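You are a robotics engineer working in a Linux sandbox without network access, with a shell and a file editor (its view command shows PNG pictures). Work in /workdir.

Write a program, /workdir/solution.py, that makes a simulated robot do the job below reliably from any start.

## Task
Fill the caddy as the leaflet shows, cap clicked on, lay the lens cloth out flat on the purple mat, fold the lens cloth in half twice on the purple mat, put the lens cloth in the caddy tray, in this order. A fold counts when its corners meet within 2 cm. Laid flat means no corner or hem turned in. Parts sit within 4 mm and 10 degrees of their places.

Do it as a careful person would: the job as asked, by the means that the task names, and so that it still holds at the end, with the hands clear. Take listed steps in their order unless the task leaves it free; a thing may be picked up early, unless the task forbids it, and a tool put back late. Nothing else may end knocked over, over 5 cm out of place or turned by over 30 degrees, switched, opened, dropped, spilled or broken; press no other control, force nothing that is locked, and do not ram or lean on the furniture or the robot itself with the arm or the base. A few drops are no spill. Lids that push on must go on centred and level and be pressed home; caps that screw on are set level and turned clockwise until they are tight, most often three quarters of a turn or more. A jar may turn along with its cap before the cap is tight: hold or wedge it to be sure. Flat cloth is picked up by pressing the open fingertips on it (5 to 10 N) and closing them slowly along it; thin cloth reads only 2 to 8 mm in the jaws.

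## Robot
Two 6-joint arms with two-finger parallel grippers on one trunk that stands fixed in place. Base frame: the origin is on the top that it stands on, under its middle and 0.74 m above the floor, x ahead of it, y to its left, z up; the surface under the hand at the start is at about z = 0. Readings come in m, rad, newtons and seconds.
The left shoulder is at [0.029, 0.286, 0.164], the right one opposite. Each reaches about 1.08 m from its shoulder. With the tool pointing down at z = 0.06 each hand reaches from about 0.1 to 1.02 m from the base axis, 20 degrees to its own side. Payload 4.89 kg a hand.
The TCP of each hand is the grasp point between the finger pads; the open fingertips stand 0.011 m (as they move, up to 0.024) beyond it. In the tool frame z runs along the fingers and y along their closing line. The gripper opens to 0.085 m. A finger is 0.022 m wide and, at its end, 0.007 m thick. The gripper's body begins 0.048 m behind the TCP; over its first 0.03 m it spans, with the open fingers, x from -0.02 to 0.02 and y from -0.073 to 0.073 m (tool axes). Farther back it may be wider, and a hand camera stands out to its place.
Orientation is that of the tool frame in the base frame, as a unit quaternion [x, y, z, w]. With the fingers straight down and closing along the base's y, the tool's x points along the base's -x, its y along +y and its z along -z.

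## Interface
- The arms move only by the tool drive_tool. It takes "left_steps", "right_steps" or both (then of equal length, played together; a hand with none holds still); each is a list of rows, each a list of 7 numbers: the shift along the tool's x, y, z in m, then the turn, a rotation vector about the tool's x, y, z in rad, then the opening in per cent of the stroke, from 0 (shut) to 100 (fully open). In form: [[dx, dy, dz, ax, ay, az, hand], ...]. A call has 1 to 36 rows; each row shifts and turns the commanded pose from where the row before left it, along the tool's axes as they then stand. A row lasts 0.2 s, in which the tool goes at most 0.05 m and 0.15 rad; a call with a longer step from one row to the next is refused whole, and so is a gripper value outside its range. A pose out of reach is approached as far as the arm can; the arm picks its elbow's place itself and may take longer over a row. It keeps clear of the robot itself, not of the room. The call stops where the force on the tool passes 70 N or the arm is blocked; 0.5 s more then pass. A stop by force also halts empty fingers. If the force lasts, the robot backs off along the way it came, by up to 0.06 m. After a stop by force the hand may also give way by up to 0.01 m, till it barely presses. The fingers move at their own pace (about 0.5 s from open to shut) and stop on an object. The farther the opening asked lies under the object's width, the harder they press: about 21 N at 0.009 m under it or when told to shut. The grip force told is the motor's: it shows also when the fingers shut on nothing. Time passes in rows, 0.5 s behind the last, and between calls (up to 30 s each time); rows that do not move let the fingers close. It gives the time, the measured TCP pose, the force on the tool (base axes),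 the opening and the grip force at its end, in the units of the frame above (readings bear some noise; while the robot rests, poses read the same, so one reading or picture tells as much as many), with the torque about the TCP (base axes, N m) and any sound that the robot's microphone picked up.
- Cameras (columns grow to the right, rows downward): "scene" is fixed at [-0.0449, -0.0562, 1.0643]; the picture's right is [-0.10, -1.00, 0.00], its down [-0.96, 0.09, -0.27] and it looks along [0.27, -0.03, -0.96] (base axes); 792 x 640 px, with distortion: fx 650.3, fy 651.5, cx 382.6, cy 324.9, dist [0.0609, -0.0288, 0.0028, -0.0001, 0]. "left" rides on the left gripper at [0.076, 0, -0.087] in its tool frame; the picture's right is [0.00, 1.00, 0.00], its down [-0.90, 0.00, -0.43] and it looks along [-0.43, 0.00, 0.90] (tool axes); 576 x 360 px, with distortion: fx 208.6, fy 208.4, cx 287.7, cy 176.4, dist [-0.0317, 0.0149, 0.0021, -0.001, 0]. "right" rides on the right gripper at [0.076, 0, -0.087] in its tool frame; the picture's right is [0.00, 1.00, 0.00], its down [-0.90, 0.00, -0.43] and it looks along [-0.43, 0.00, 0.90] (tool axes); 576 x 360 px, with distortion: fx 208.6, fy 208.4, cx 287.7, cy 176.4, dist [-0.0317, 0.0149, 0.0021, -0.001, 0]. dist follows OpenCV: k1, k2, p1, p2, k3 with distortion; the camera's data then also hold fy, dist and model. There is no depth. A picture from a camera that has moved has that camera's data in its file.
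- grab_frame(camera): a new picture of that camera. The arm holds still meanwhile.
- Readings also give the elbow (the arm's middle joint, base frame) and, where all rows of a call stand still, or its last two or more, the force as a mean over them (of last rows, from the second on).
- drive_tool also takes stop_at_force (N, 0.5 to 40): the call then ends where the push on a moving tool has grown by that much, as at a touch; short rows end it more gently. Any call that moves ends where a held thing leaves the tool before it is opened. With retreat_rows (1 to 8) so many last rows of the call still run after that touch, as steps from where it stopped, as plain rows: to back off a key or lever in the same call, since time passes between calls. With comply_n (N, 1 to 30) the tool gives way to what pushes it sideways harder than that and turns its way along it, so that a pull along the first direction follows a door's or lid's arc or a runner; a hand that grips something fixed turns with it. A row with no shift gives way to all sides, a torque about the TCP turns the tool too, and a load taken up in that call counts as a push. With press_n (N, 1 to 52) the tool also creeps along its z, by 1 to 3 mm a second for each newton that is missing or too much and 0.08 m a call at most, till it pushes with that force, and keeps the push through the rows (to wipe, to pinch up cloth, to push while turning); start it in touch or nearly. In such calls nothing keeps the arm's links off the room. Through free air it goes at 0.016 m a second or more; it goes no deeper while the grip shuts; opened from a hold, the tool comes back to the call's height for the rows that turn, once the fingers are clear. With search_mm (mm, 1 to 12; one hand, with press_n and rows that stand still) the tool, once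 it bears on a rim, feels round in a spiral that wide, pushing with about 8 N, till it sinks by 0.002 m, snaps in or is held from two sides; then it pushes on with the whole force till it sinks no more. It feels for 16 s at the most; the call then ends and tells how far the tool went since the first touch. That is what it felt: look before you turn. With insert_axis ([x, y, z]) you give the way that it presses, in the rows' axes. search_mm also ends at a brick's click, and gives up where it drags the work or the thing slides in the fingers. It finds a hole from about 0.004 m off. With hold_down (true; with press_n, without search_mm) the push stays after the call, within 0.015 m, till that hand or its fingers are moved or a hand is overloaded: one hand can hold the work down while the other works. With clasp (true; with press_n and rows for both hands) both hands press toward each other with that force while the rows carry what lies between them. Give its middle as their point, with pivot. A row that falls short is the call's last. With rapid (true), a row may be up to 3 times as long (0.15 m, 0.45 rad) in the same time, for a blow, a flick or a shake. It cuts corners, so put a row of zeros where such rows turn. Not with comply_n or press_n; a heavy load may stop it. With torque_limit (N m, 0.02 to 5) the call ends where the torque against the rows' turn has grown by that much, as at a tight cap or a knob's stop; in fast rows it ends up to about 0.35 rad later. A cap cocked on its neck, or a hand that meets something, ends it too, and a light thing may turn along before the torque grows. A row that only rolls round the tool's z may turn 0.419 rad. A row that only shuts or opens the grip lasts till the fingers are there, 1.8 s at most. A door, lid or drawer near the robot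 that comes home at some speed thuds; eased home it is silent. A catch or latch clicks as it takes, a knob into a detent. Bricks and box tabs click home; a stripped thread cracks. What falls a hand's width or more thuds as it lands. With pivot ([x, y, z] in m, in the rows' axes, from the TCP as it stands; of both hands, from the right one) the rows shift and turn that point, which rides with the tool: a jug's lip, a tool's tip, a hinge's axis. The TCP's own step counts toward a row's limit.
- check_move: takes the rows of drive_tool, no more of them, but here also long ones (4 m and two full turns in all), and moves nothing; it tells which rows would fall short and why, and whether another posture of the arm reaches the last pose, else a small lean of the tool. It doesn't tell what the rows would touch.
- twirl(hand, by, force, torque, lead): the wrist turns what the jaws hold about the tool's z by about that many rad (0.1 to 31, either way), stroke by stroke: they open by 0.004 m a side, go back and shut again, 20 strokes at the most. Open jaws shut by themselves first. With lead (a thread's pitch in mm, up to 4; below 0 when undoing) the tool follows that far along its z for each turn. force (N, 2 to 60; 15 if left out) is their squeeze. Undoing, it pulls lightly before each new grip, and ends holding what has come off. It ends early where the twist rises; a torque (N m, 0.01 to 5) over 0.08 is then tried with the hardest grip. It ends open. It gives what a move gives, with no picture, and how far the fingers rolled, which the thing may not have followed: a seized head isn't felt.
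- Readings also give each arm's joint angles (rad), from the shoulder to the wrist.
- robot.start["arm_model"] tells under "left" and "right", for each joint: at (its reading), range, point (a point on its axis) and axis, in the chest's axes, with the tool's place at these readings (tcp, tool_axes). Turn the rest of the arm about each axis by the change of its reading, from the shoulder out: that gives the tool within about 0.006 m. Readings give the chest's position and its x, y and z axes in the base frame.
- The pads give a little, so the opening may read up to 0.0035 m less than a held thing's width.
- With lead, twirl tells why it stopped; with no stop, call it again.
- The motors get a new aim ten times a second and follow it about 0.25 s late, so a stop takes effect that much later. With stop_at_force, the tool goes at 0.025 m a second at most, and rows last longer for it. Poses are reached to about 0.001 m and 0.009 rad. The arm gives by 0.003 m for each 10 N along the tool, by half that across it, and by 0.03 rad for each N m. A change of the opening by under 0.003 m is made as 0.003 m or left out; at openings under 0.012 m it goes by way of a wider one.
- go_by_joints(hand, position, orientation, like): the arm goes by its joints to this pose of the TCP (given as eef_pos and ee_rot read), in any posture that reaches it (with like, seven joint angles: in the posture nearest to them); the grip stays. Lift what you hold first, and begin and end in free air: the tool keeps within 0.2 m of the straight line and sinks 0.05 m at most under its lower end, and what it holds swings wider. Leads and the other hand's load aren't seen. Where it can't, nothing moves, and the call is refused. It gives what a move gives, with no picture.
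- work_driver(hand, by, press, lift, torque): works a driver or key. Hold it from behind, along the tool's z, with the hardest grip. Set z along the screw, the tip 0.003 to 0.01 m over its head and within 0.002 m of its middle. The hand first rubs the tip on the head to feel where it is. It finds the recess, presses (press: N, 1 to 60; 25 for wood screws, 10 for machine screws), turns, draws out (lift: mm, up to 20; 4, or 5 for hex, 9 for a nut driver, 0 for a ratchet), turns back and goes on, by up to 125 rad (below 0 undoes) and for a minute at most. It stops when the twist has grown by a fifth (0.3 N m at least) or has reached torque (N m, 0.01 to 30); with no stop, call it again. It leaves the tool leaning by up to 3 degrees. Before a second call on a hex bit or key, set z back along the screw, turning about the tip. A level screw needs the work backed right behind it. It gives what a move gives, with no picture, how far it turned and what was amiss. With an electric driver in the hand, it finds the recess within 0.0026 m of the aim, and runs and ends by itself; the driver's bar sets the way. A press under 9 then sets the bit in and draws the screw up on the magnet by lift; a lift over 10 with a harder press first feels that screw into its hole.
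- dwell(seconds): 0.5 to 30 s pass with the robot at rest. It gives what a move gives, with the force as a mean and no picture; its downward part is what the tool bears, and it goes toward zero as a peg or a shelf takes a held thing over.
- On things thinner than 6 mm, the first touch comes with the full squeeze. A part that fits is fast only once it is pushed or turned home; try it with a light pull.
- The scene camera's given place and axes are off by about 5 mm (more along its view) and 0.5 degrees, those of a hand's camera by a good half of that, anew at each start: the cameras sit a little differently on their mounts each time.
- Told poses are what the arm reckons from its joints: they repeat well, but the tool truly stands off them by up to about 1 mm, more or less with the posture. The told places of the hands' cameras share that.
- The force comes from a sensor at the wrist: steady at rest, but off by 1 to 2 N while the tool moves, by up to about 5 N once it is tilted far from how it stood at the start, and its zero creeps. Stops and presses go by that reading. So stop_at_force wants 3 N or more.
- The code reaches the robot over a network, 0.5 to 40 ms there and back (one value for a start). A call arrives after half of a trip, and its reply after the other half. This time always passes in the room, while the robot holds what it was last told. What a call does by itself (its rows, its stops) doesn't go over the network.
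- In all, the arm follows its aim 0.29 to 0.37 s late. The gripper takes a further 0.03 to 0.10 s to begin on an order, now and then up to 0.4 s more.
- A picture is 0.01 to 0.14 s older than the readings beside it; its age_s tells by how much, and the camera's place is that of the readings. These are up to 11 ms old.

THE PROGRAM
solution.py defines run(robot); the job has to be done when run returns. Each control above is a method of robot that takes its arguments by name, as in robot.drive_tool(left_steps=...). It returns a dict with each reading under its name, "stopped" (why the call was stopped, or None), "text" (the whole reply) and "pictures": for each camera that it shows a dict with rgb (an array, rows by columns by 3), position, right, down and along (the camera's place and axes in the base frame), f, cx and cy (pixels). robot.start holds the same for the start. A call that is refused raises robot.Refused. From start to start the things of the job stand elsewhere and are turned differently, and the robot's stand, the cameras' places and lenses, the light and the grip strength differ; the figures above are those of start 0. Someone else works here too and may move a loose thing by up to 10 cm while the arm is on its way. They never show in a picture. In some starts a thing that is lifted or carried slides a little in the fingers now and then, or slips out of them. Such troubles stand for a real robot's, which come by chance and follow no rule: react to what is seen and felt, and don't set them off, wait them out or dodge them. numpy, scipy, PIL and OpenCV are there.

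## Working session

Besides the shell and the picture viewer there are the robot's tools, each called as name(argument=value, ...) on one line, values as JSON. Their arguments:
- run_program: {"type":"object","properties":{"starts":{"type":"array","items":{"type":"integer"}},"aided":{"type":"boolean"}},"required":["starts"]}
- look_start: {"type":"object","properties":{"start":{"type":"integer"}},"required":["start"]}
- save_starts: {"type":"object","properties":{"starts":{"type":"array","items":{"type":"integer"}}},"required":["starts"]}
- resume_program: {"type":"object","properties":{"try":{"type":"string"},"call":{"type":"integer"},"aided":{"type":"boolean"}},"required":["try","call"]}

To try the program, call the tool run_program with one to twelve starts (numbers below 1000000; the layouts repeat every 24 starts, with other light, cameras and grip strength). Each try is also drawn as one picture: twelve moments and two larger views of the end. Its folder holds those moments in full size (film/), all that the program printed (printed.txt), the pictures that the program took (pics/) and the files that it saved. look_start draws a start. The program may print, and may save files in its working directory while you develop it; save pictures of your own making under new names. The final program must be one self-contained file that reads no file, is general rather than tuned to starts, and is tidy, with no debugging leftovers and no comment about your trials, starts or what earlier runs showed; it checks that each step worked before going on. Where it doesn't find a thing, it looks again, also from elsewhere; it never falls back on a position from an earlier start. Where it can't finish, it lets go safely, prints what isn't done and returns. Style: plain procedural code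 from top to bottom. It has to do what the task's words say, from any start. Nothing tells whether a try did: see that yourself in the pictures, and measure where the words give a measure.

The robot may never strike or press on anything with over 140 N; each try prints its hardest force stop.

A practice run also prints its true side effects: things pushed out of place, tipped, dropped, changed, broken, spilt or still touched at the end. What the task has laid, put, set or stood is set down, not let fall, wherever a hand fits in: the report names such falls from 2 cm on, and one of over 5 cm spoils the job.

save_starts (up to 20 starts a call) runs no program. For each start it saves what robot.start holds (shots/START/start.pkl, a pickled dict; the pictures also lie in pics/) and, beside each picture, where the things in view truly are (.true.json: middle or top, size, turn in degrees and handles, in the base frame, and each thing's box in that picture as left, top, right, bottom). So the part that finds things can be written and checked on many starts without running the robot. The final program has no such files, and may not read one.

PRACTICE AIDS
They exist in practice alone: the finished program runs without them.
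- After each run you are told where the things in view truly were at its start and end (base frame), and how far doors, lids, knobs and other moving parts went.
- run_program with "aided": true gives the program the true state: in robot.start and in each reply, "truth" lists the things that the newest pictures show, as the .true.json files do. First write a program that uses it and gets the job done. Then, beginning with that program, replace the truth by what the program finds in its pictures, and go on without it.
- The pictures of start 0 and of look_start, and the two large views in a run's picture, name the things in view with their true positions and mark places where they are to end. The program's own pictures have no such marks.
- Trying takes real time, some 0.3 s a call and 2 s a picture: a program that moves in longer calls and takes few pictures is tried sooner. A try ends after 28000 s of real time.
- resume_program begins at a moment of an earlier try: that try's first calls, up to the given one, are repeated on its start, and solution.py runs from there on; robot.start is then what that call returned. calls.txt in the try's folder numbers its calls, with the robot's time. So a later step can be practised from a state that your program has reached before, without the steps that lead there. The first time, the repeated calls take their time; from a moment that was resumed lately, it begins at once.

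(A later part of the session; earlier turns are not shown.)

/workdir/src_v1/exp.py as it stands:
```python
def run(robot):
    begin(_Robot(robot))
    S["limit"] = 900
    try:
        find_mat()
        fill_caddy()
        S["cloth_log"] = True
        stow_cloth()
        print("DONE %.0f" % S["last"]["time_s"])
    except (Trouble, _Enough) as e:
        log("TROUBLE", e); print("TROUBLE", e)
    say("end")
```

View /workdir/view/a.png

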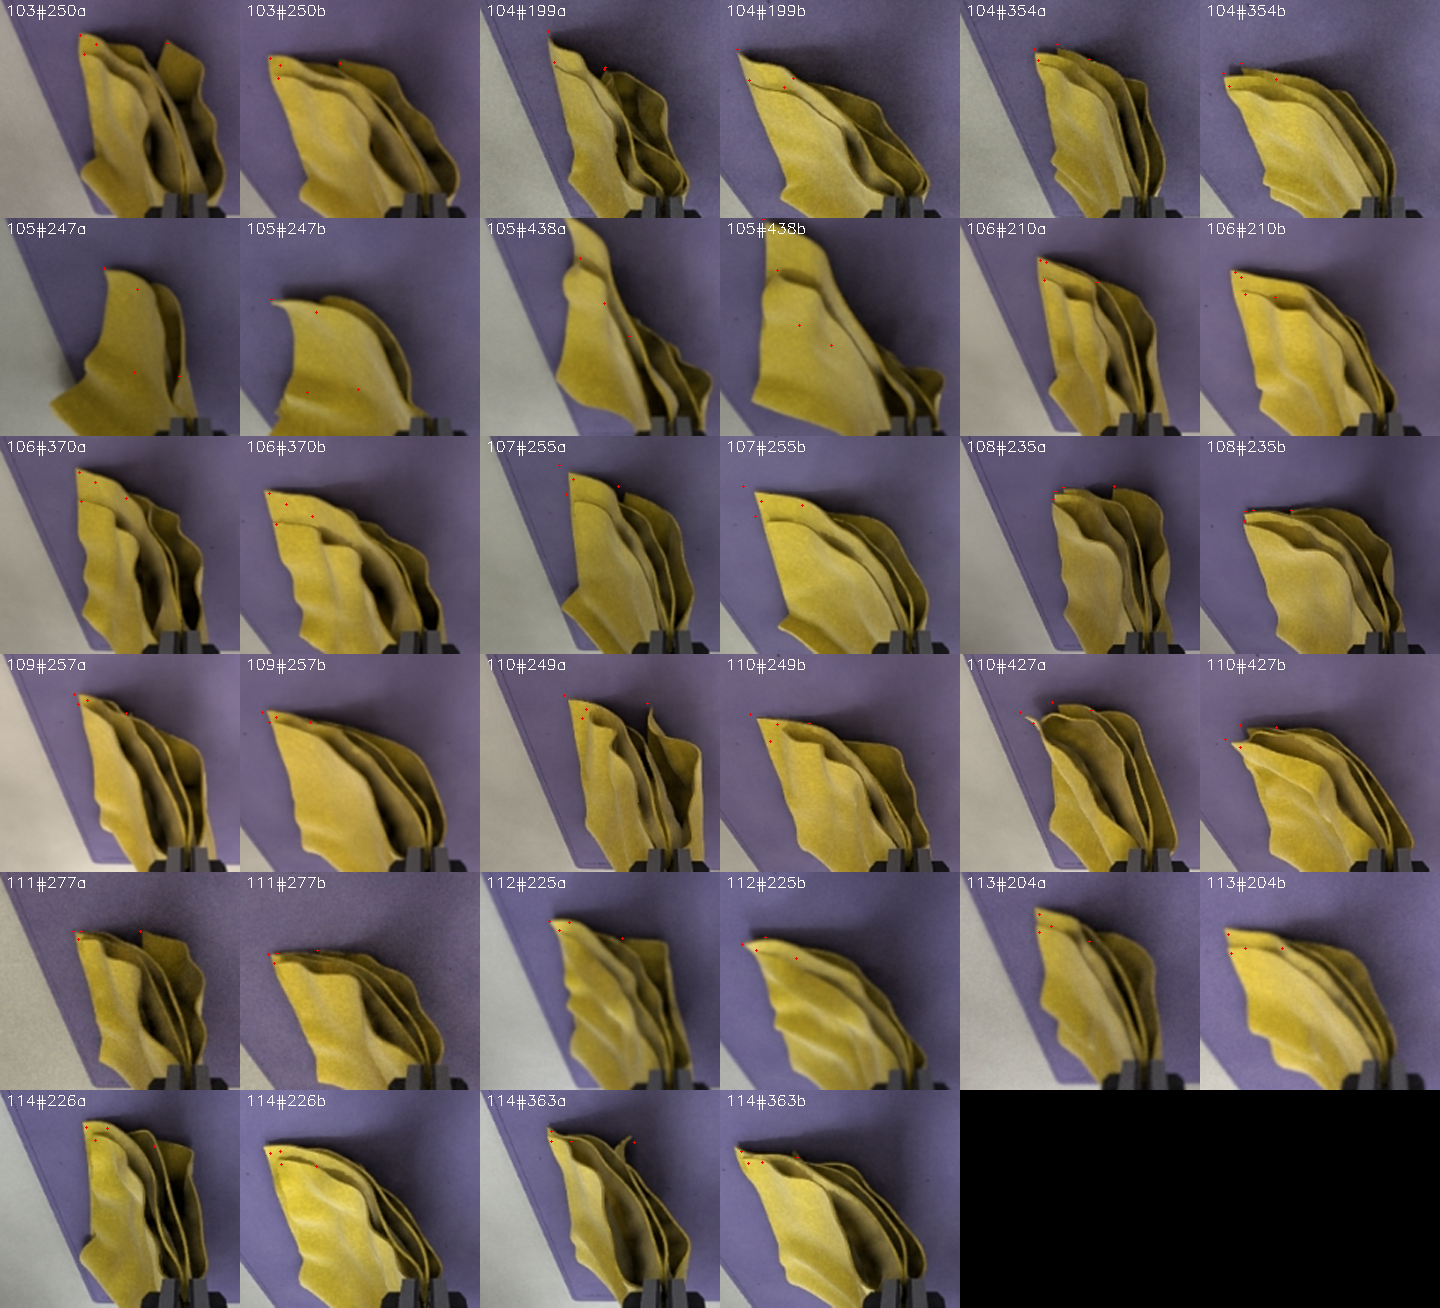

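```bash
cd /workdir && ls && wc -l src/*.py && cat src/fold.py
```

```text
__pycache__
build.sh
cad.py
crop.py
dev.py
exp_drop.py
exp_full.py
exp_head.py
exp_head2.py
f1.py
folds.py
folds2.py
folds3.py
hang.py
lay.py
lefts.py
lint.py
mont.py
multi.sh
pics
plan.py
release.py
release_v1.py
runs
seq.py
shots
skims.py
solution.py
spans.py
src
src_bak_0330
src_bak_0450
src_v1
st.py
start0
sub.py
tray.py
view
   47 src/cam.py
  466 src/cloth.py
   60 src/dbg.py
   22 src/exp.py
  210 src/find.py
  217 src/fold.py
    5 src/head.py
   24 src/main.py
  258 src/motion.py
  349 src/parts.py
  178 src/room.py
  119 src/see.py
 1955 total
# ---------------------------------------------------------------- folding

HALF = 0.137            # width of the cloth folded evenly, as it is seen from its open edge
STRIP = 0.009           # the lower layer is left this much longer, so that it can be pinched


def view_edge(spot, inward):
    """A slanting picture of the cloth's edge at this spot, from outside."""
    S["tag"] = S.get("tag") or "view_edge"
    return view_from(pose([*(spot + 0.045 * inward), 0.1], angle_of(inward), 0.3 * inward))


def hem_inset(pic, spot, inward):
    """How far inside the edge at this spot an upper layer's hem casts its line of shadow, or None."""
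    depths, run = np.arange(-0.012, 0.06, 0.0005), np.arange(-0.024, 0.025, 0.002)
    r, g, _ = channels(pic, 0.5)
    mask, darkest, inset = yellow(pic), 0.08, None
    for slope in np.arange(-0.2, 0.21, 0.05):
        grid = spot + (depths[:, None, None] + slope * run[:, None]) * inward + run[:, None] * across(inward)
        light = np.log(from_above(pic, r + g, grid, 0.004) + 1).mean(1)
        cloth = from_above(pic, mask, grid, 0.004).mean(1) > 0.5
        shadow = (ndimage.grey_closing(light, 11) - light) * (np.cumsum(cloth) > 4)
        if shadow.max() > darkest:
            darkest, inset = shadow.max(), depths[shadow.argmax()] - depths[cloth.argmax()]
    return inset


def carry_and_lay(crease, drag, sweep):
    """Lift the cloth by its fold line, let the hems brush the mat till all trail behind, and lay the line at that place."""
    held = {h: here(h) for h in HANDS}
    a, b = (q[:2] for q in held.values())
    turn = wrap(2 * (angle_of(across(drag)) - angle_of(a - b))) / 2
    spin = np.array([0, 0, turn])

    def stand(back, z):
        return {h: pose([*(crease - back * drag + placed(spin, q[:2] - (a + b) / 2)), z], q[3] + turn, placed(spin, q[4:]))
                for h, q in held.items()}

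    move_pair({h: at_height(q, 0.17) for h, q in held.items()}, stand(sweep, 0.17), step=0.02, hold=2)
    say("hang")
    move_pair(stand(sweep - 0.03, 0.15), stand(sweep - 0.1, 0.13), step=0.03, hold=2)
    move_pair(stand(sweep - 0.15, 0.11), step=0.015, hold=2)
    move_pair(stand(0.02, 0.05), stand(0.0, TOUCH + 0.005), step=0.015)
    say("laid")
    release(HANDS)
    S["trail"] = -drag


def fold_on(goals, opening, crease, drag, sweep):
    """Pinch both ends of a fold line and fold the cloth on it; tells whether both hands got hold."""
    come_over(goals, opening)
    if not pinch(goals, opening, 2):
        drive({h: [shifted(h, [0, 0, -0.015])] for h in HANDS})
        release(HANDS)
        return False
    say("held")
    carry_and_lay(crease, drag, sweep)
    return True


def first_fold(line):
    """Fold the flat cloth on the line between the middles of its side hems, the crease toward the robot."""
    c = corners_of(line)
    ends = dict(zip(("right", "left"), crossing(line, (c[0] + c[1]) / 2, (c[2] + c[3]) / 2)))
    u = unit(ends["left"] - ends["right"])
    goals = {h: pose([*(ends[h] - SIDE[h] * 0.011 * u), TOUCH], angle_of(-u)) for h in HANDS}
    return fold_on(goals, 0.036, on_mat(-0.075, 0.02), way(S["mat"][2] + np.pi), 0.21)


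def set_strip():
    """Slide the upper layer till an even strip of the lower one shows at the open edge; gives the outline, or None."""
    inward = way(S["mat"][2] + np.pi)
    edge = on_mat(0.055, 0.02)
    for _ in range(6):
        pic = view_edge(edge, inward)
        line = cloth_outline(pic)
        if line is None:
            return None
        c = corners_of(line)
        if not (0.25 < dist(c[1], c[2]) < 0.3 and 0.033 < area_of(line) < 0.046):
            return None
        edge, inward = (c[1] + c[2]) / 2, across(unit(c[2] - c[1]))
        sections = [crossing(line, spot, spot + inward) for spot in (edge + side * 0.075 * across(inward) for side in (1, -1))]
        strips = [hem_inset(pic, hem, inward) or (0.0 if dist(hem, crease) < HALF + 0.006 else 2 * (HALF - dist(hem, crease)))
                  for hem, crease in sections]
        log("strips", np.round(1000 * np.array(strips), 1), "widths", [round(1000 * dist(*s), 1) for s in sections]); say("strip")
        if abs(np.mean(strips) - STRIP) < 0.002 and abs(strips[0] - strips[1]) < 0.005:
            return line
        pulls = np.clip(STRIP - np.array(strips), -0.025, 0.025)
        spots = [crease - 0.04 * inward if np.mean(pulls) > 0 else hem + (strip + 0.025) * inward
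                 for (hem, crease), strip in zip(sections, strips)]
        goals = {h: pose([*spot, TOUCH + 0.002], angle_of(-inward)) for h, spot in zip(("right", "left"), spots)}
        if not draw_along(goals, {h: pull * inward for h, pull in zip(goals, pulls)}, 3, 0.004):
            return None
    return None


def second_fold(line):
    """Fold the doubled cloth across, held by its crease and by the lower layer's strip; the new crease toward the caddy."""
    above = view_cloth()
    if above is None:
        return False
    c = corners_of(above)
    inward = across(unit(c[2] - c[1]))
    spine = [np.mean(crossing(above, spot, spot + across(inward)), axis=0)
             for spot in (c[1] + c[2]) / 2 + np.arange(0.02, 0.12, 0.015)[:, None] * inward]
    hem, crease = crossing(line, np.mean(spine[:4], axis=0), np.mean(spine[3:], axis=0))
    log("spine", np.round(1000 * np.array(spine)[:, 1], 1), np.round(1000 * hem, 1), np.round(1000 * crease, 1))
    inward = unit(crease - hem)
    goals = {"left": leaning_on(hem, angle_of(inward), inward, 0.45),
             "right": leaning_on(crease - 0.01 * inward, angle_of(-inward), -inward, 0.2)}
    travel("right", at_height(goals["right"], 0.14), 0.14)
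    return fold_on(goals, 0.036, on_mat(-0.02, -0.06), way(S["mat"][2] - np.pi / 2), 0.24)


def quartered(line, slack):
    """Whether the outline is a quarter of the flat cloth, as it is only when the layers cover each other."""
    c = corners_of(line)
    spans = [span for k in (0, 1) for span in spans_of(line, np.roll(c, -k, 0), (0.2, 0.8))]
    log("spans", np.round(1000 * np.array(spans)))
    return 0.122 - slack < min(spans) and max(spans) < 0.1435 + slack


def folded_well(slack):
    """The outline of the cloth if its corners meet, judged by its size and by the top layer's hems; else None."""
    view_cloth()
    say("quarter"); log("SPREAD %.1f" % spread_of())
    line = cloth_outline(S["above"], 0.007)
    if line is None or not quartered(line, slack):
        return None
    corner, back, right = corners_of(line)[2], way(S["mat"][2] + np.pi), way(S["mat"][2] - np.pi / 2)
    for inward, along, most in ((back, right, 0.0147), (right, back, 0.013)):
        spot = corner + 0.028 * along
        S["tag"] = "side"
        inset = hem_inset(view_edge(spot, inward), spot, inward)
        log("inset", inset)
        if inset is not None and inset > most + slack:
            return None
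    return line


# ---------------------------------------------------------------- into the tray

def scooping(edge, inward, heading, depth, opening, z=0.0025):
    """The pose, fingers leaning inward, that has the outer one's tip this far under the cloth's edge."""
    return on_outer_finger(at(edge + depth * inward, z), heading, inward, 0.7, opening)


def scoop(hand, crease):
    """Slip one finger under the folded cloth's crease and shut the other on it, so that all layers are held."""
    travel(hand, scooping(*crease, -0.013, 0.02, 0.006), 0.12, grip=0.02)
    go(hand, scooping(*crease, -0.012, 0.02), scooping(*crease, 0.014, 0.02), step=0.006)
    openings = [0.02, 0.016, 0.012, 0.012]
    play({hand: [scooping(*crease, 0.014, opening) for opening in openings[1:]]}, openings[:-1])
    go(hand, scooping(*crease, 0.014, 0.006), grip=0.0, hold=1)
    go(hand, shifted(hand, [0, 0, 0.02]), hold=1)
    say("gripped")
    return has_cloth(hand)


def into_tray(line):
    """Draw the folded cloth by its last crease over the caddy's rim and into the tray; gives the hand that did, or None."""
    if not find_caddy(S["above"], 0.25):
        search_caddy()
    c = corners_of(line)
    edge, far = crossing(line, (c[0] + c[1]) / 2, (c[2] + c[3]) / 2)
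    inward = unit(far - edge)
    for hand, flip in (("right", 0), ("right", 1), ("left", 1), ("left", 0)):
        crease = (edge, inward, angle_of(-across(inward)) + np.pi * flip)
        route = [pose([*(edge - 0.02 * inward), 0.06], crease[2])]
        route += [pose([*placed(S["caddy"], TRAY + [0.0, y]), z], S["caddy"][2] + np.pi * flip)
                  for y, z in ((0.11, 0.075), (-0.05, 0.065), (-0.058, TOUCH + 0.008))]
        park(OTHER[hand])
        if not shortfall({hand: route_to(hand, scooping(*crease, -0.02, 0.02), 0.12) + route}):
            break
    else:
        raise Trouble("the caddy tray is out of reach")
    gripped = scoop(hand, crease)
    if gripped:
        go(hand, *route, step=0.012)
    release([hand])
    return hand if gripped else None


def in_tray(hand, slack):
    """Whether all of the cloth lies in the caddy's tray, still folded."""
    travel(hand, pose([*placed(S["caddy"], [0.03, 0.0]), 0.2], S["caddy"][2]), 0.2, grip=STROKE)
    S["tag"] = "in_tray"
    pic = look(hand)
    find_caddy(pic, 0.25)
    line = cloth_outline(pic, 0.012)
    say("tray"); log("SPREAD %.1f" % spread_of())
    return line is not None and over_tray(line, -0.003).all() and quartered(line, slack + 0.01)


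def fold_and_stow(slack):
    """One attempt, from the cloth drawn out on the mat; tells whether it ended folded in the tray."""
    if not first_fold(lay_flat()):
        return False
    if (line := set_strip()) is not None and second_fold(line):
        for _ in range(3):
            if (line := folded_well(slack)) is None:
                break
            if hand := into_tray(line):
                if in_tray(hand, slack):
                    return True
                draw_out()
                return False
    unfold()
    return False


def stow_cloth():
    """Lay the cloth flat, fold it twice and put it in the tray; a fold that comes out badly is begun anew."""
    draw_out()
    if not any(fold_and_stow(0.001 * max(0, attempt - 2)) for attempt in range(12)):
        raise Trouble("the lens cloth could not be folded and put in the tray")
```

```bash
cd /workdir && cat src/main.py && cat exp_full.py && cat src/exp.py && cat build.sh && cat release.py
```

```text
# ---------------------------------------------------------------- the job

def withdraw():
    """Set down on the mat what the hands still hold, open them and raise them clear."""
    holding = [h for h in HANDS if S["grip"][h] == 0.0 and has_cloth(h)]
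    if holding:
        over = {h: pose([*on_mat(0.05, 0.1 * SIDE[h]), CARRY], here(h)[3]) for h in holding}
        drive({h: [raised(h, CARRY), q, at_height(q, 0.12)] for h, q in over.items()})
        drive({h: [at_height(q, TOUCH)] for h, q in over.items()}, step=0.005, stop_at_force=3.0)
        still(holding, [0.05] * 2)
    drive({h: [raised(h, 0.25)] for h in HANDS})


def run(robot):
    begin(robot)
    try:
        find_mat()
        fill_caddy()
        stow_cloth()
        print("The caddy is filled, and the lens cloth lies folded in its tray.")
    except (Trouble, robot.Refused) as trouble:
        undone = [f"the {name} in its place" for name in PARTS if name not in S["done"]]
        print(f"Stopped: {trouble}. Not done: {', '.join(undone + ['the lens cloth folded and in the tray'])}.")
    withdraw()
def run(robot):
    begin(_Robot(robot))
    S["limit"] = 1050
    try:
        find_mat()
        fill_caddy()
        S["cloth_log"] = True
        stow_cloth()
        print("DONE %.0f" % S["last"]["time_s"])
    except (Trouble, _Enough) as e:
        log("TROUBLE", e); print("TROUBLE", e)
    say("end")
def corners(tag):
    K = 1000 * np.array(T("lens cloth")["own_corners"])[S["idx"]]
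    return "%-6s" % tag + " | ".join("%3.0f %3.0f" % tuple(k[:2]) for k in (K - K[1])[[0, 2, 3]]) + " z" + " ".join("%2.0f" % z for z in K[:, 2]) + " <%.0f>" % spread_of() + " L+ %.0f %.0f" % tuple(K[1, :2]) + " F " + " ".join("%.0f" % f for h in HANDS for f in force(h))
def run(robot):
    begin(_Robot(robot)); restore(); S["cloth_log"] = True
    S["idx"] = [3, 2, 0, 1]
    a = {h: here(h) for h in HANDS}
    def stand(back, z):
        return {h: q + [0, back - 0.17, z - 0.17, 0, 0, 0] for h, q in a.items()}
    move_pair(stand(0.17, 0.15), stand(0.02, 0.05), stand(0.0, TOUCH + 0.005), step=0.015); print(corners("old"))
    release(["left"]); print(corners("rel"))
    corner = np.array([a["left"][0] + 0.002, here("right")[1] + 0.124])
    out = unit(corner - here("right")[:2])
    q = pose([*(corner - 0.047 * out), TOUCH + 0.008], angle_of(out) - np.pi / 2)
    print(shortfall({"left": route_to("left", q, 0.14)}), wrist_gap({"left": q, "right": here("right")}))
    travel("left", q, 0.14, grip=0.028)
    press_down(["left"], 4); print(corners("press"))
    for k in range(3):
        move_pair({h: shifted(h, [*(-0.018 * out), 0.0]) for h in HANDS}, step=0.006, press_n=4); print(corners("drag"))
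    go("left", shifted("left", [0, 0, 0.008]), shifted("left", [0, 0, 0.05]))
    release(["right"]); print(corners("end"))
    view_cloth()
#!/bin/bash
cd /workdir/src; for f in motion cam see room find parts cloth fold dbg exp; do [ -f $f.py ] && { cat $f.py; echo; }; done > ../solution.py; cd ..
if [ -n "$1" ]; then python3 - "$1" "$2" >> solution.py <<'P'
import sys,glob,base64,re
fs=sorted(glob.glob(sys.argv[1]+'/state_*.pkl'),key=lambda f:int(re.findall(r'state_(\d+)',f)[0]))
f=[f for f in fs if int(re.findall(r'state_(\d+)',f)[0])<=int(sys.argv[2])][-1]
print('_STATE = %r'%base64.b64encode(open(f,'rb').read()).decode()); print('_CALL0 = %s'%sys.argv[2])
P
fi
python3 -m py_compile solution.py
import re,py_compile
out=[]
for f in 'head motion cam see room find parts cloth fold main'.split():
    text=open(f'/workdir/src/{f}.py').read()
    lines=[]
    for l in text.split('\n'):
        m=re.match(r'(\s*)say\("[^"]*", (.*)\)$',l)
        if m: lines.append(m.group(1)+m.group(2)); continue
        if re.match(r'\s*(say|log|snap|debug_\w+)\(|\s*S\["tag"\] =',l): continue
        lines.append(l)
    out.append('\n'.join(lines).strip('\n'))
s=out[0]+'\n'+'\n\n\n'.join(out[1:])+'\n'
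s=re.sub(r'\n{4,}','\n\n\n',s)
assert not re.search(r'\b(say|log|snap|debug_\w+|spread_of|T)\(',s.replace('np.log(','')), re.findall(r'.*\b(?:say|log|snap|debug_\w+|spread_of|T)\(.*',s.replace('np.log(',''))
open('/workdir/solution.py','w').write(s); py_compile.compile('/workdir/solution.py',doraise=True)
print(len(s.split('\n')),'lines; longest',max(map(len,s.split('\n'))))
```

```bash
cd /workdir && cat src/cloth.py
```

```text
# ---------------------------------------------------------------- seeing the cloth

SIDE_SEEN = 0.266       # between neighbouring corners of the flat cloth's outline, which rounds them a little
DIAGONAL_SEEN = 0.376
FLAT_AREA = 0.0725
STEP = 0.002            # spacing of the points of an outline


def cloth_outline(pic, z=0.004):
    """The cloth's outline in plan, anticlockwise and evenly spaced, or None."""
    grid = plan_grid(on_mat(-0.08, 0.0), (0.42, 0.5), 0.001)
    mask = largest(from_above(pic, cv2.GaussianBlur(yellow(pic), (0, 0), 0.7), grid, z) > 0.5)
    if mask.sum() < 2000:
        return None
    line = ndimage.gaussian_filter1d(outline_of(mask, grid), 1.5, axis=0, mode="wrap")
    line = line if area_of(line) > 0 else line[::-1]
    run = np.append(0, np.cumsum(np.linalg.norm(np.diff(line, axis=0, append=line[:1]), axis=1)))
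    even = np.arange(0, run[-1], STEP)
    return np.stack([np.interp(even, run[:-1], line[:, k], period=run[-1]) for k in (0, 1)], -1)


def area_of(line):
    following = np.roll(line, -1, 0)
    return float(np.sum(line[:, 0] * following[:, 1] - line[:, 1] * following[:, 0]) / 2)


def tips_of(line):
    """The outline's convex corners: their indices and inner angles."""
    back, ahead = (np.roll(line, k * 15, 0) - np.roll(line, k * 3, 0) for k in (1, -1))
    angle = (np.arctan2(back[:, 1], back[:, 0]) - np.arctan2(ahead[:, 1], ahead[:, 0])) % (2 * np.pi)
    a, b = np.roll(line, 10, 0) - line, np.roll(line, -10, 0) - line
    sharp = (np.arctan2(a[:, 1], a[:, 0]) - np.arctan2(b[:, 1], b[:, 0])) % (2 * np.pi)
    peaks = np.flatnonzero((sharp == ndimage.minimum_filter1d(sharp, 21, mode="wrap")) & (sharp < 2.6))
    return {i: angle[i] for i in peaks}


def corners_of(line):
    """The corners of a box-like outline: near right, far right, far left, near left."""
    turn = wrap(4 * np.radians(cv2.minAreaRect(line.astype(np.float32))[2])) / 4
    return np.array([line[np.argmax(line @ way(turn + k))] for k in np.radians([-135, -45, 45, 135])])


def inside(line, points):
    contour = line.astype(np.float32)
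    return np.array([cv2.pointPolygonTest(contour, (float(x), float(y)), False) > 0 for x, y in points])


def crossing(line, a, b):
    """Where the straight line from a to b meets the outline at its two ends."""
    u = unit(b - a)
    s = (line[np.abs((line - a) @ across(u)) < 0.015] - a) @ u
    return [a + u * np.median(s[half]) for half in (s < np.mean(s), s >= np.mean(s))]


def spans_of(line, corners, shares):
    """The outline's widths from the side between the first two corners to the opposite one, at these shares of its length."""
    first, second, third, fourth = corners
    return [dist(*crossing(line, first + t * (second - first), fourth + t * (third - fourth))) for t in shares]


def stand_by(hand):
    return pose([*on_mat(0.08, 0.38 * SIDE[hand]), 0.3], -1.57 if hand == "left" else 0.0)


def raised(hand, z):
    return at_height(here(hand), max(z, here(hand)[2]))


def view_from(stand):
    """A picture by the right hand, the left one standing by; arms that hinder each other part sideways first."""
    for _ in range(3):
        drive({"left": [raised("left", 0.16), stand_by("left"), stand_by("left")],
               "right": [raised("right", 0.16), at_height(stand, max(0.16, stand[2])), stand]}, grip=STROKE)
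        if dist(here("right")[:3], stand[:3]) < 0.02:
            break
        for h in HANDS:
            q = here(h)
            go(h, pose(q[:3] + at(0.03 * unit(q[:2] - here(OTHER[h])[:2]) + [0.0, 0.05 * SIDE[h]], 0.02), q[3]))
    return look("right")


def view_cloth():
    """The cloth's outline as seen from above the mat."""
    S["tag"] = "view_cloth"
    S["above"] = view_from(pose([*on_mat(-0.01, 0.0), 0.36], 0.0))
    debug_view(cloth_outline(S["above"]))
    return cloth_outline(S["above"])


def find_heap():
    """The cloth's outline from close above it, wherever on the table it lies."""
    park("left")
    for dx, dy, z, heading in ((-0.1, 0.17, 0.25, 2.3), (0.0, 0.0, 0.36, 0.0), (0.1, 0.25, 0.36, 0.0), (0.1, -0.25, 0.36, 0.0)):
        travel("right", pose([*on_mat(dx, dy), z], heading), 0.2, grip=STROKE)
        line = cloth_outline(look("right"), 0.012)
        if line is None:
            continue
        for heading in (2.6, 1.6, 0.0):
            above = pose([*(line.mean(0) + [0.06, -0.01] if heading else line.mean(0) + [0.03, 0.0]), 0.2], heading)
            if not shortfall({"right": route_to("right", above, 0.2)}):
                travel("right", above, 0.2)
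                closer = cloth_outline(look("right"), 0.012)
                return line if closer is None else closer
        return line
    raise Trouble("the lens cloth was not found")


# ---------------------------------------------------------------- holding the cloth

TOUCH = 0.026           # height of the TCP when the shut fingertips touch the mat
PINCH = 0.04            # opening from which the fingers gather a ridge of cloth


def has_cloth(hand):
    return width(hand) > 0.0008


def clears(q, opening):
    """Whether the hand at this pose clears the caddy's rim and the parts."""
    fingers = placed(q[[0, 1, 3]], list(product((-0.015, 0.015), np.linspace(-1, 1, 9) * (opening / 2 + 0.016))))
    return hand_clearance(q, opening) > 0.006 and not np.any(within(S["caddy"], CADDY_SIZE, fingers) & ~over_tray(fingers))


def has_room(q, opening):
    """Whether the hand at this pose is clear, with its camera over the mat."""
    return clears(q, opening) and over_mat(q[:2] - 0.1 * way(q[3]), -0.05)


def approach(goals):
    return {h: [raised(h, 0.14), at_height(q, 0.14), q] for h, q in goals.items()}


def come_over(goals, opening):
    drive({h: route[:2] for h, route in approach(goals).items()}, grip=opening)


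def press_down(hands, newtons=6):
    """Let the fingertips sink till they bear on what is under them."""
    for _ in range(3):
        still(hands, {h: [S["grip"][h]] * 4 for h in hands}, press_n=newtons)
        if all(force(h)[2] > newtons / 2 for h in hands):
            return


def pinch(goals, opening=PINCH, tries=3):
    """Press the open fingertips on the cloth and shut them; a hand that stays empty tries again, wider."""
    for _ in range(tries):
        hands = list(goals)
        drive({h: [at_height(q, q[2] + 0.03), at_height(q, q[2] + 0.004)] for h, q in goals.items()}, grip=opening)
        press_down(hands)
        still(hands, [0.0] * 2, press_n=6)
        drive({h: [shifted(h, [0, 0, 0.02])] for h in hands}, hold=1)
        say("pinch")
        goals = {h: q for h, q in goals.items() if not has_cloth(h)}
        if not goals:
            return True
        opening += 0.008
    return False


def release(hands):
    """Open the fingers and rise."""
    still(hands, [0.03] * 2)
    drive({h: [shifted(h, [0, 0, 0.008])] for h in hands})
    drive({h: [shifted(h, [0, 0, 0.03]), at_height(here(h), 0.14)] for h in hands}, grip=0.04)


def move_pair(*stands, **options):
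    """Lead both hands through the stands; if the cloth leaves one of them, they still go on to the last."""
    reply = drive({h: [stand[h] for stand in stands] for h in HANDS}, **options)
    if "left the tool" in (reply["stopped"] or "") and "stop_at_force" not in options:
        reply = drive({h: [stands[-1][h]] for h in HANDS}, **options)
    return reply


def lift_off():
    move_pair({h: shifted(h, [0, 0, 0.008]) for h in HANDS}, {h: shifted(h, [0, 0, 0.05]) for h in HANDS})


def play(tracks, openings, **options):
    """Lead the hands through their poses, one to a row, while the fingers follow the openings."""
    S["grip"].update({h: openings[-1] for h in tracks})
    return note(S["robot"].drive_tool(**{h + "_steps": rows_between(h, t, openings) for h, t in tracks.items()}, **options))


def on_fingertip(point, heading, inward, lean, opening, offset):
    """The pose, fingers leaning inward, that has this point at the fingertips, offset inward from their middle."""
    q = pose(point, heading, lean * inward)
    q[:3] -= offset * np.append(np.cos(lean) * inward, np.sin(lean)) + (0.024 - 1.5 * opening ** 2) * axes_of(q)[:, 2]
    return q


def on_outer_finger(point, heading, inward, lean, opening):
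    return on_fingertip(point, heading, inward, lean, opening, -opening / 2 - 0.007)


def good_footing(line, xy, heading, opening):
    """Whether both fingertips come down on the cloth, and on one level: the mat's edge is a step."""
    fingertip = np.array(list(product((-0.009, -0.003, 0.003, 0.009), (opening / 2, opening / 2 + 0.005))))
    marks = [placed(np.array([*xy, heading]), side * fingertip) for side in (-1, 1)]
    return (all(inside(line, mark).mean() >= 0.6 for mark in marks)
            and all(len({over_mat(mark, margin).any() for mark in marks}) == 1 for margin in (-0.003, 0.003)))


def beside_tip(line, tip, sense):
    """A pinch on the edge that leaves this tip in the given sense, as near to the tip as there is footing."""
    for run in range(14, 40, 2):
        a, b = (line[(tip + sense * k) % len(line)] for k in (run - 11, run + 13))
        inward = sense * across(unit(b - a))
        for depth in (0.007, 0.012):
            spot = (a + b) / 2 + depth * inward
            if good_footing(line, spot, angle_of(inward), PINCH):
                return pose([*spot, TOUCH], angle_of(-inward))
    return None


def flipped(q, half_turns):
    return q + np.array([0, 0, 0, np.pi * half_turns, 0, 0])


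# ---------------------------------------------------------------- laying the cloth flat

def draw_tail(pinches):
    """Take the cloth at the first of these pinches that the hand can reach, let it hang, and draw it out over the mat."""
    for q in pinches:
        if abs(roll_of("right", q)) < ROLL_RANGE - 0.1 and clears(q, PINCH) and not shortfall({"right": route_to("right", q, 0.14)}):
            break
    else:
        return False
    travel("right", at_height(q, 0.14), grip=PINCH)
    if not pinch({"right": q}, tries=2):
        S["missed"].append(q[:2])
        release(["right"])
        return False
    go("right", at_height(here("right"), 0.44))
    go("right", pose([*on_mat(0.0, 0.24), 0.44], 0.0), hold=2)
    go("right", pose([*on_mat(-0.03, -0.13), TOUCH + 0.008], 0.0), step=0.035)
    release(["right"])
    travel("left", stand_by("left"), 0.3)
    S["trail"], S["missed"] = np.array([0.0, 1.0]), []
    return True


def draw_out():
    """Draw the heap out by a pinch beside one of its tips or, failing that, near its middle."""
    for _ in range(6):
        line = find_heap()
        pinches = [(angle, beside_tip(line, tip, sense)) for tip, angle in tips_of(line).items() for sense in (1, -1)]
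        pinches += [(6.0, pose([*(line.mean(0) + 0.02 * way(heading)), TOUCH], heading)) for heading in np.arange(4) * np.pi / 4]
        options = [(angle - 8 * q[0] + 3 * missed_before(q[:2]), flipped(q, k))
                   for angle, q in pinches if q is not None for k in (0, 1)]
        if draw_tail(q for _, q in sorted(options, key=lambda option: option[0])):
            return
    raise Trouble("the lens cloth could not be picked up")


def unfold():
    """Open the folded cloth by drawing it out by the corner of its top layer alone."""
    line = view_cloth()
    park("left")
    if line is None or not draw_tail([pose([*(corners_of(line)[2] - [0.036, 0.046]), TOUCH + 0.004], 0.0)]):
        draw_out()


def edge_options(line):
    """Pairs of the outline's tips, best first: the more they look like the ends of one hem, the better."""
    tips, options = tips_of(line), []
    for i, first in tips.items():
        for j, second in tips.items():
            length = dist(line[i], line[j])
            arc = np.roll(line, -i, 0)[:(j - i) % len(line) + 1]
            if not 0.17 < length < 0.31 or len(arc) * STEP > 1.6 * length:
                continue
            bulge = np.abs((arc - line[i]) @ across(unit(line[i] - line[j]))).max()
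            behind = sorted((line @ S["trail"]).max() - line[[i, j]] @ S["trail"])
            options.append((abs(SIDE_SEEN - length) / 0.02 + bulge / 0.012 + (abs(first - 1.57) + abs(second - 1.57)) / 0.5
                            + behind[0] / 0.015 + behind[1] / 0.15, i, j))
    return sorted(options)


def plan_spread(line):
    """Pinches for both hands at the ends of an edge, and the sense in which to lay the cloth; or None."""
    plans = []
    for cost, i, j in edge_options(line)[:6]:
        ends = [beside_tip(line, i, 1), beside_tip(line, j, -1)]
        if any(q is None for q in ends) or dist(ends[0][:2], ends[1][:2]) < 0.14:
            continue
        for order, sense in ((ends, -1), (ends[::-1], 1)):
            turn = wrap(angle_of(order[0][:2] - order[1][:2]) - np.pi / 2)
            for flips in ((0, 0), (0, 1), (1, 0), (1, 1)):
                goals = {h: flipped(q, k) for h, q, k in zip(HANDS, order, flips)}
                laid = {h: pose([*on_mat(0.12 * sense, 0.02 + 0.11 * SIDE[h]), TOUCH], q[3] - turn) for h, q in goals.items()}
                roll = max(max(abs(roll_of(h, q) - t * turn) for t in (0, 1)) for h, q in goals.items())
                if (abs(turn) < 1.9 and roll < ROLL_RANGE - 0.15 and wrist_gap(goals) > ARM_GAP
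                        and all(clears(q, PINCH) for q in [*goals.values(), *laid.values()])):
                    plans.append((cost + 0.3 * (abs(turn) + sum(flips) + sense) + 3 * sum(missed_before(q[:2]) for q in ends)
                                  + sum(not has_room(q, PINCH) for q in [*goals.values(), *laid.values()]), goals, sense))
    for cost, goals, sense in sorted(plans, key=lambda plan: plan[0])[:16]:
        if not shortfall(approach(goals)):
            log("plan %.1f" % cost, sense)
            return goals, sense
    return None


def stroke_apart():
    """Open the fingers on the mat so that the outer ones stroke the held corners out flat."""
    press_down(HANDS, 3)
    openings = [0.012, 0.012, *np.linspace(0.016, 0.056, 11), *[0.056] * 4]
    strokes = [0.012, 0.013, *np.linspace(0.018, 0.062, 11), *np.linspace(0.065, 0.074, 4)]
    tracks = {}
    for h in HANDS:
        q, inward = here(h), -SIDE[h] * way(S["mat"][2] + np.pi / 2)
        tracks[h] = [on_outer_finger(at(q[:2] - stroke * inward, q[2] - 0.024), q[3], inward, 0.0, opening)
                     for stroke, opening in zip(strokes, openings)]
    play(tracks, openings[:1] + openings[:-1], press_n=6)
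    say("stroked")
    lift_off()


def spread(goals, sense):
    """Lift the cloth by the ends of an edge, draw it taut, and lay it down trailing over the mat."""
    come_over(goals, PINCH)
    if not pinch(goals):
        S["missed"] += [q[:2] for h, q in goals.items() if not has_cloth(h)]
        drive({h: [shifted(h, [0, 0, -0.015])] for h in HANDS})
        return release(HANDS)
    a, b = here("left")[:2], here("right")[:2]
    span, turn = dist(a, b), wrap(angle_of(a - b) - np.pi / 2)
    headings = {h: here(h)[3] - turn for h in HANDS}

    def stand(middle, z, span, turn=S["mat"][2]):
        return {h: pose([*(middle + SIDE[h] * span / 2 * way(np.pi / 2 + turn)), z], headings[h] + turn) for h in HANDS}

    start, over = on_mat(-0.16 * sense, 0.02), ((a + b) / 2 + on_mat(0.0, 0.02)) / 2
    move_pair(stand(over, 0.2, span, turn * 0.8), stand((over + start) / 2, 0.33, span - 0.005, turn * 0.4),
              stand(start, 0.33, span - 0.01), hold=2)
    say("taut", move_pair(stand(start, 0.33, 0.4), step=0.004, stop_at_force=3.0))
    span = dist(here("left")[:2], here("right")[:2]) - 0.007 if all(has_cloth(h) for h in HANDS) else 0.2
    y = max(0.015, span / 2 - 0.11)
    end = on_mat(0.11 * sense, y)
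    move_pair(stand(start, 0.33, span))
    move_pair(stand(start, 0.28, span), stand(on_mat(0.06 * sense, y), 0.075, span), stand(end, 0.055, span), step=0.025)
    move_pair(stand(end, 0.047, span), stand(end, TOUCH + 0.003, max(span - 0.02, 0.14)), step=0.008)
    stroke_apart()
    S["trail"], S["missed"] = np.array([-sense, 0.0]), []


def draw_along(goals, shifts, newtons, step):
    """Press the fingertips on the cloth and draw them along it; tells whether the arms reach."""
    ends = {h: q + np.pad(shifts[h], (0, 4)) for h, q in goals.items()}
    if (min(wrist_gap(goals), wrist_gap(ends)) < ARM_GAP or not all(clears(q, 0.03) for q in [*goals.values(), *ends.values()])
            or shortfall({h: route + [ends[h]] for h, route in approach(goals).items()})):
        return False
    come_over(goals, 0.03)
    move_pair({h: at_height(q, q[2] + 0.003) for h, q in goals.items()})
    press_down(HANDS, newtons)
    move_pair({h: shifted(h, [*shifts[h], 0.0]) for h in HANDS}, step=step, press_n=newtons)
    lift_off()
    say("drawn")
    return True


def leaning_on(spot, heading, toward, lean):
    """The pose, fingers leaning toward that side, at which the lower corners of their tips touch the spot."""
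    return pose([*(spot + (0.011 * np.cos(lean) - 0.023 * np.sin(lean)) * toward), TOUCH + 0.002], heading, lean * toward)


def slides_for(line, length, earlier):
    """Ways to slide the cloth along the mat, best first: the direction, the two leading corners and their shifts."""
    c, slides = corners_of(line), []
    for k, limit in enumerate((0.15, 0.157, 0.17, 0.157)):
        ahead = way(S["mat"][2] + (k - 1) * np.pi / 2)
        first, second = np.roll(c, -k, 0)[:2]
        middle = (first + second) / 2
        aside = (middle - on_mat(0.0, 0.01)) @ across(ahead)
        room = min(length, limit - (middle - S["mat"][:2]) @ ahead)
        middle = middle + room * ahead + (np.clip(aside, -0.018, 0.018) - aside) * across(ahead)
        shifts = [middle - 0.139 * across(ahead) - first, middle + 0.139 * across(ahead) - second]
        spans = spans_of(line, np.roll(c, -k, 0), (0.15, 0.5, 0.85))
        if room > 0.012 and max(np.linalg.norm(shifts, axis=1)) < 0.13:
            repeats = sum(abs(ahead @ trail) for trail in earlier[-3:])
            slides.append((np.mean(spans) + min(spans) - 0.3 * room + 0.004 * repeats, ahead, [first, second], shifts))
    return [slide[1:] for slide in sorted(slides, key=lambda slide: slide[0])]


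def smooth(line, earlier):
    """Slide the cloth by two corners while drawing them apart, which unrolls its hems and irons out its ridges."""
    length = 0.028 if area_of(line) > 0.945 * FLAT_AREA else 0.07
    for ahead, corners, shifts in slides_for(line, length, earlier):
        heading = angle_of(across(ahead))
        heading += np.pi * (way(heading) @ [1.0, -1.0] < 0)
        outward = [-across(ahead), across(ahead)]
        spots = [onto_mat(corner - 0.027 * ahead - 0.02 * side, 0.026) for corner, side in zip(corners, outward)]
        for lean, ends in product((0.25, 0.12, 0.0), ((0, 1), (1, 0))):
            goals = {h: leaning_on(spots[k], heading, outward[k], lean) for h, k in zip(HANDS, ends)}
            if goals["left"][1] > goals["right"][1] - 0.1 and draw_along(goals, {h: shifts[k] for h, k in zip(HANDS, ends)}, 5, 0.01):
                log("smooth", np.round(ahead), lean, ends, np.round(1000 * np.array(shifts)).ravel())
                S["trail"] = -ahead
                return True
    return False


def lacks_of(c):
    """By how much each pair of corners lies closer together than on the flat cloth."""
    return [(DIAGONAL_SEEN if j == i + 2 else SIDE_SEEN) - dist(c[i], c[j]) for i in range(4) for j in range(i + 1, 4)]


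def bluntness(line, corner):
    """How far the outline stays from the point where the two hems at this corner would meet."""
    i = np.argmin(np.linalg.norm(line - corner, axis=1))
    hems = [line[(i + sense * np.arange(9, 26)) % len(line)] for sense in (1, -1)]
    normals = [np.linalg.svd(hem - hem.mean(0))[2][1] for hem in hems]
    point = np.linalg.lstsq(normals, [n @ hem.mean(0) for n, hem in zip(normals, hems)], rcond=None)[0]
    return np.linalg.norm(line - point, axis=1).min()


def lies_flat(line):
    c = corners_of(line)
    return (area_of(line) > 0.99 * FLAT_AREA and max(lacks_of(c)) < 0.007 and over_mat(c).all()
            and max(bluntness(line, corner) for corner in c) < 0.01)


def far_corner_heights(line):
    """How high the tips of the two far corners stand, from their shift between the view from above and a slanting one."""
    S["tag"] = "far"
    pic = view_from(pose([*on_mat(-0.02, 0.02), 0.17], 0.0, (0.55, 0.0)))
    slanted, c, heights = cloth_outline(pic), corners_of(line), []
    for k in (1, 2):
        tip = slanted[np.argmax(slanted @ (c[k] - c[k - 2]))]
        slants = [(c[k] - p["position"][:2]) / p["position"][2] for p in (S["above"], pic)]
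        change = slants[1] - slants[0]
        heights.append(0.004 + (tip - c[k]) @ change / (change @ change))
    say("far"); log("HEIGHTS", np.round(1000 * np.array(heights), 1))
    return np.array(heights)


def gains(shortages):
    """Whether smoothing is still worth while, by the share of the area that was missing after each stroke."""
    return shortages[-1] < 0.26 and len(shortages) < 12 and (len(shortages) < 5 or shortages[-1] < max(0.03, 0.75 * shortages[-5]))


def lay_flat():
    """Spread and smooth the cloth till its outline is the whole square and its far corners lie down; gives that outline."""
    shortages, trails, idle, bearable = [], [], 0, 0.0115
    for _ in range(80):
        line = view_cloth()
        if line is None or over_mat(line).mean() < 0.4 or idle > 2:
            draw_out()
            shortages, trails, idle = [], [], 0
            continue
        debug_time()
        shortages.append(1.0 - area_of(line) / FLAT_AREA)
        if lies_flat(line):
            heights = far_corner_heights(line)
            if heights.max() < bearable:
                return line
            bearable += 0.002
            S["trail"] = np.array([0.0, np.sign(heights[1] - heights[0])])      # take it up by the side with the curled corner
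        elif gains(shortages) and smooth(line, trails):
            trails.append(S["trail"])
            continue
        plan = plan_spread(line)
        if plan:
            spread(*plan)
        shortages, trails, idle = [], [], 3 if not plan else idle + 1 if S["missed"] else 0
    raise Trouble("the lens cloth could not be laid flat")
```

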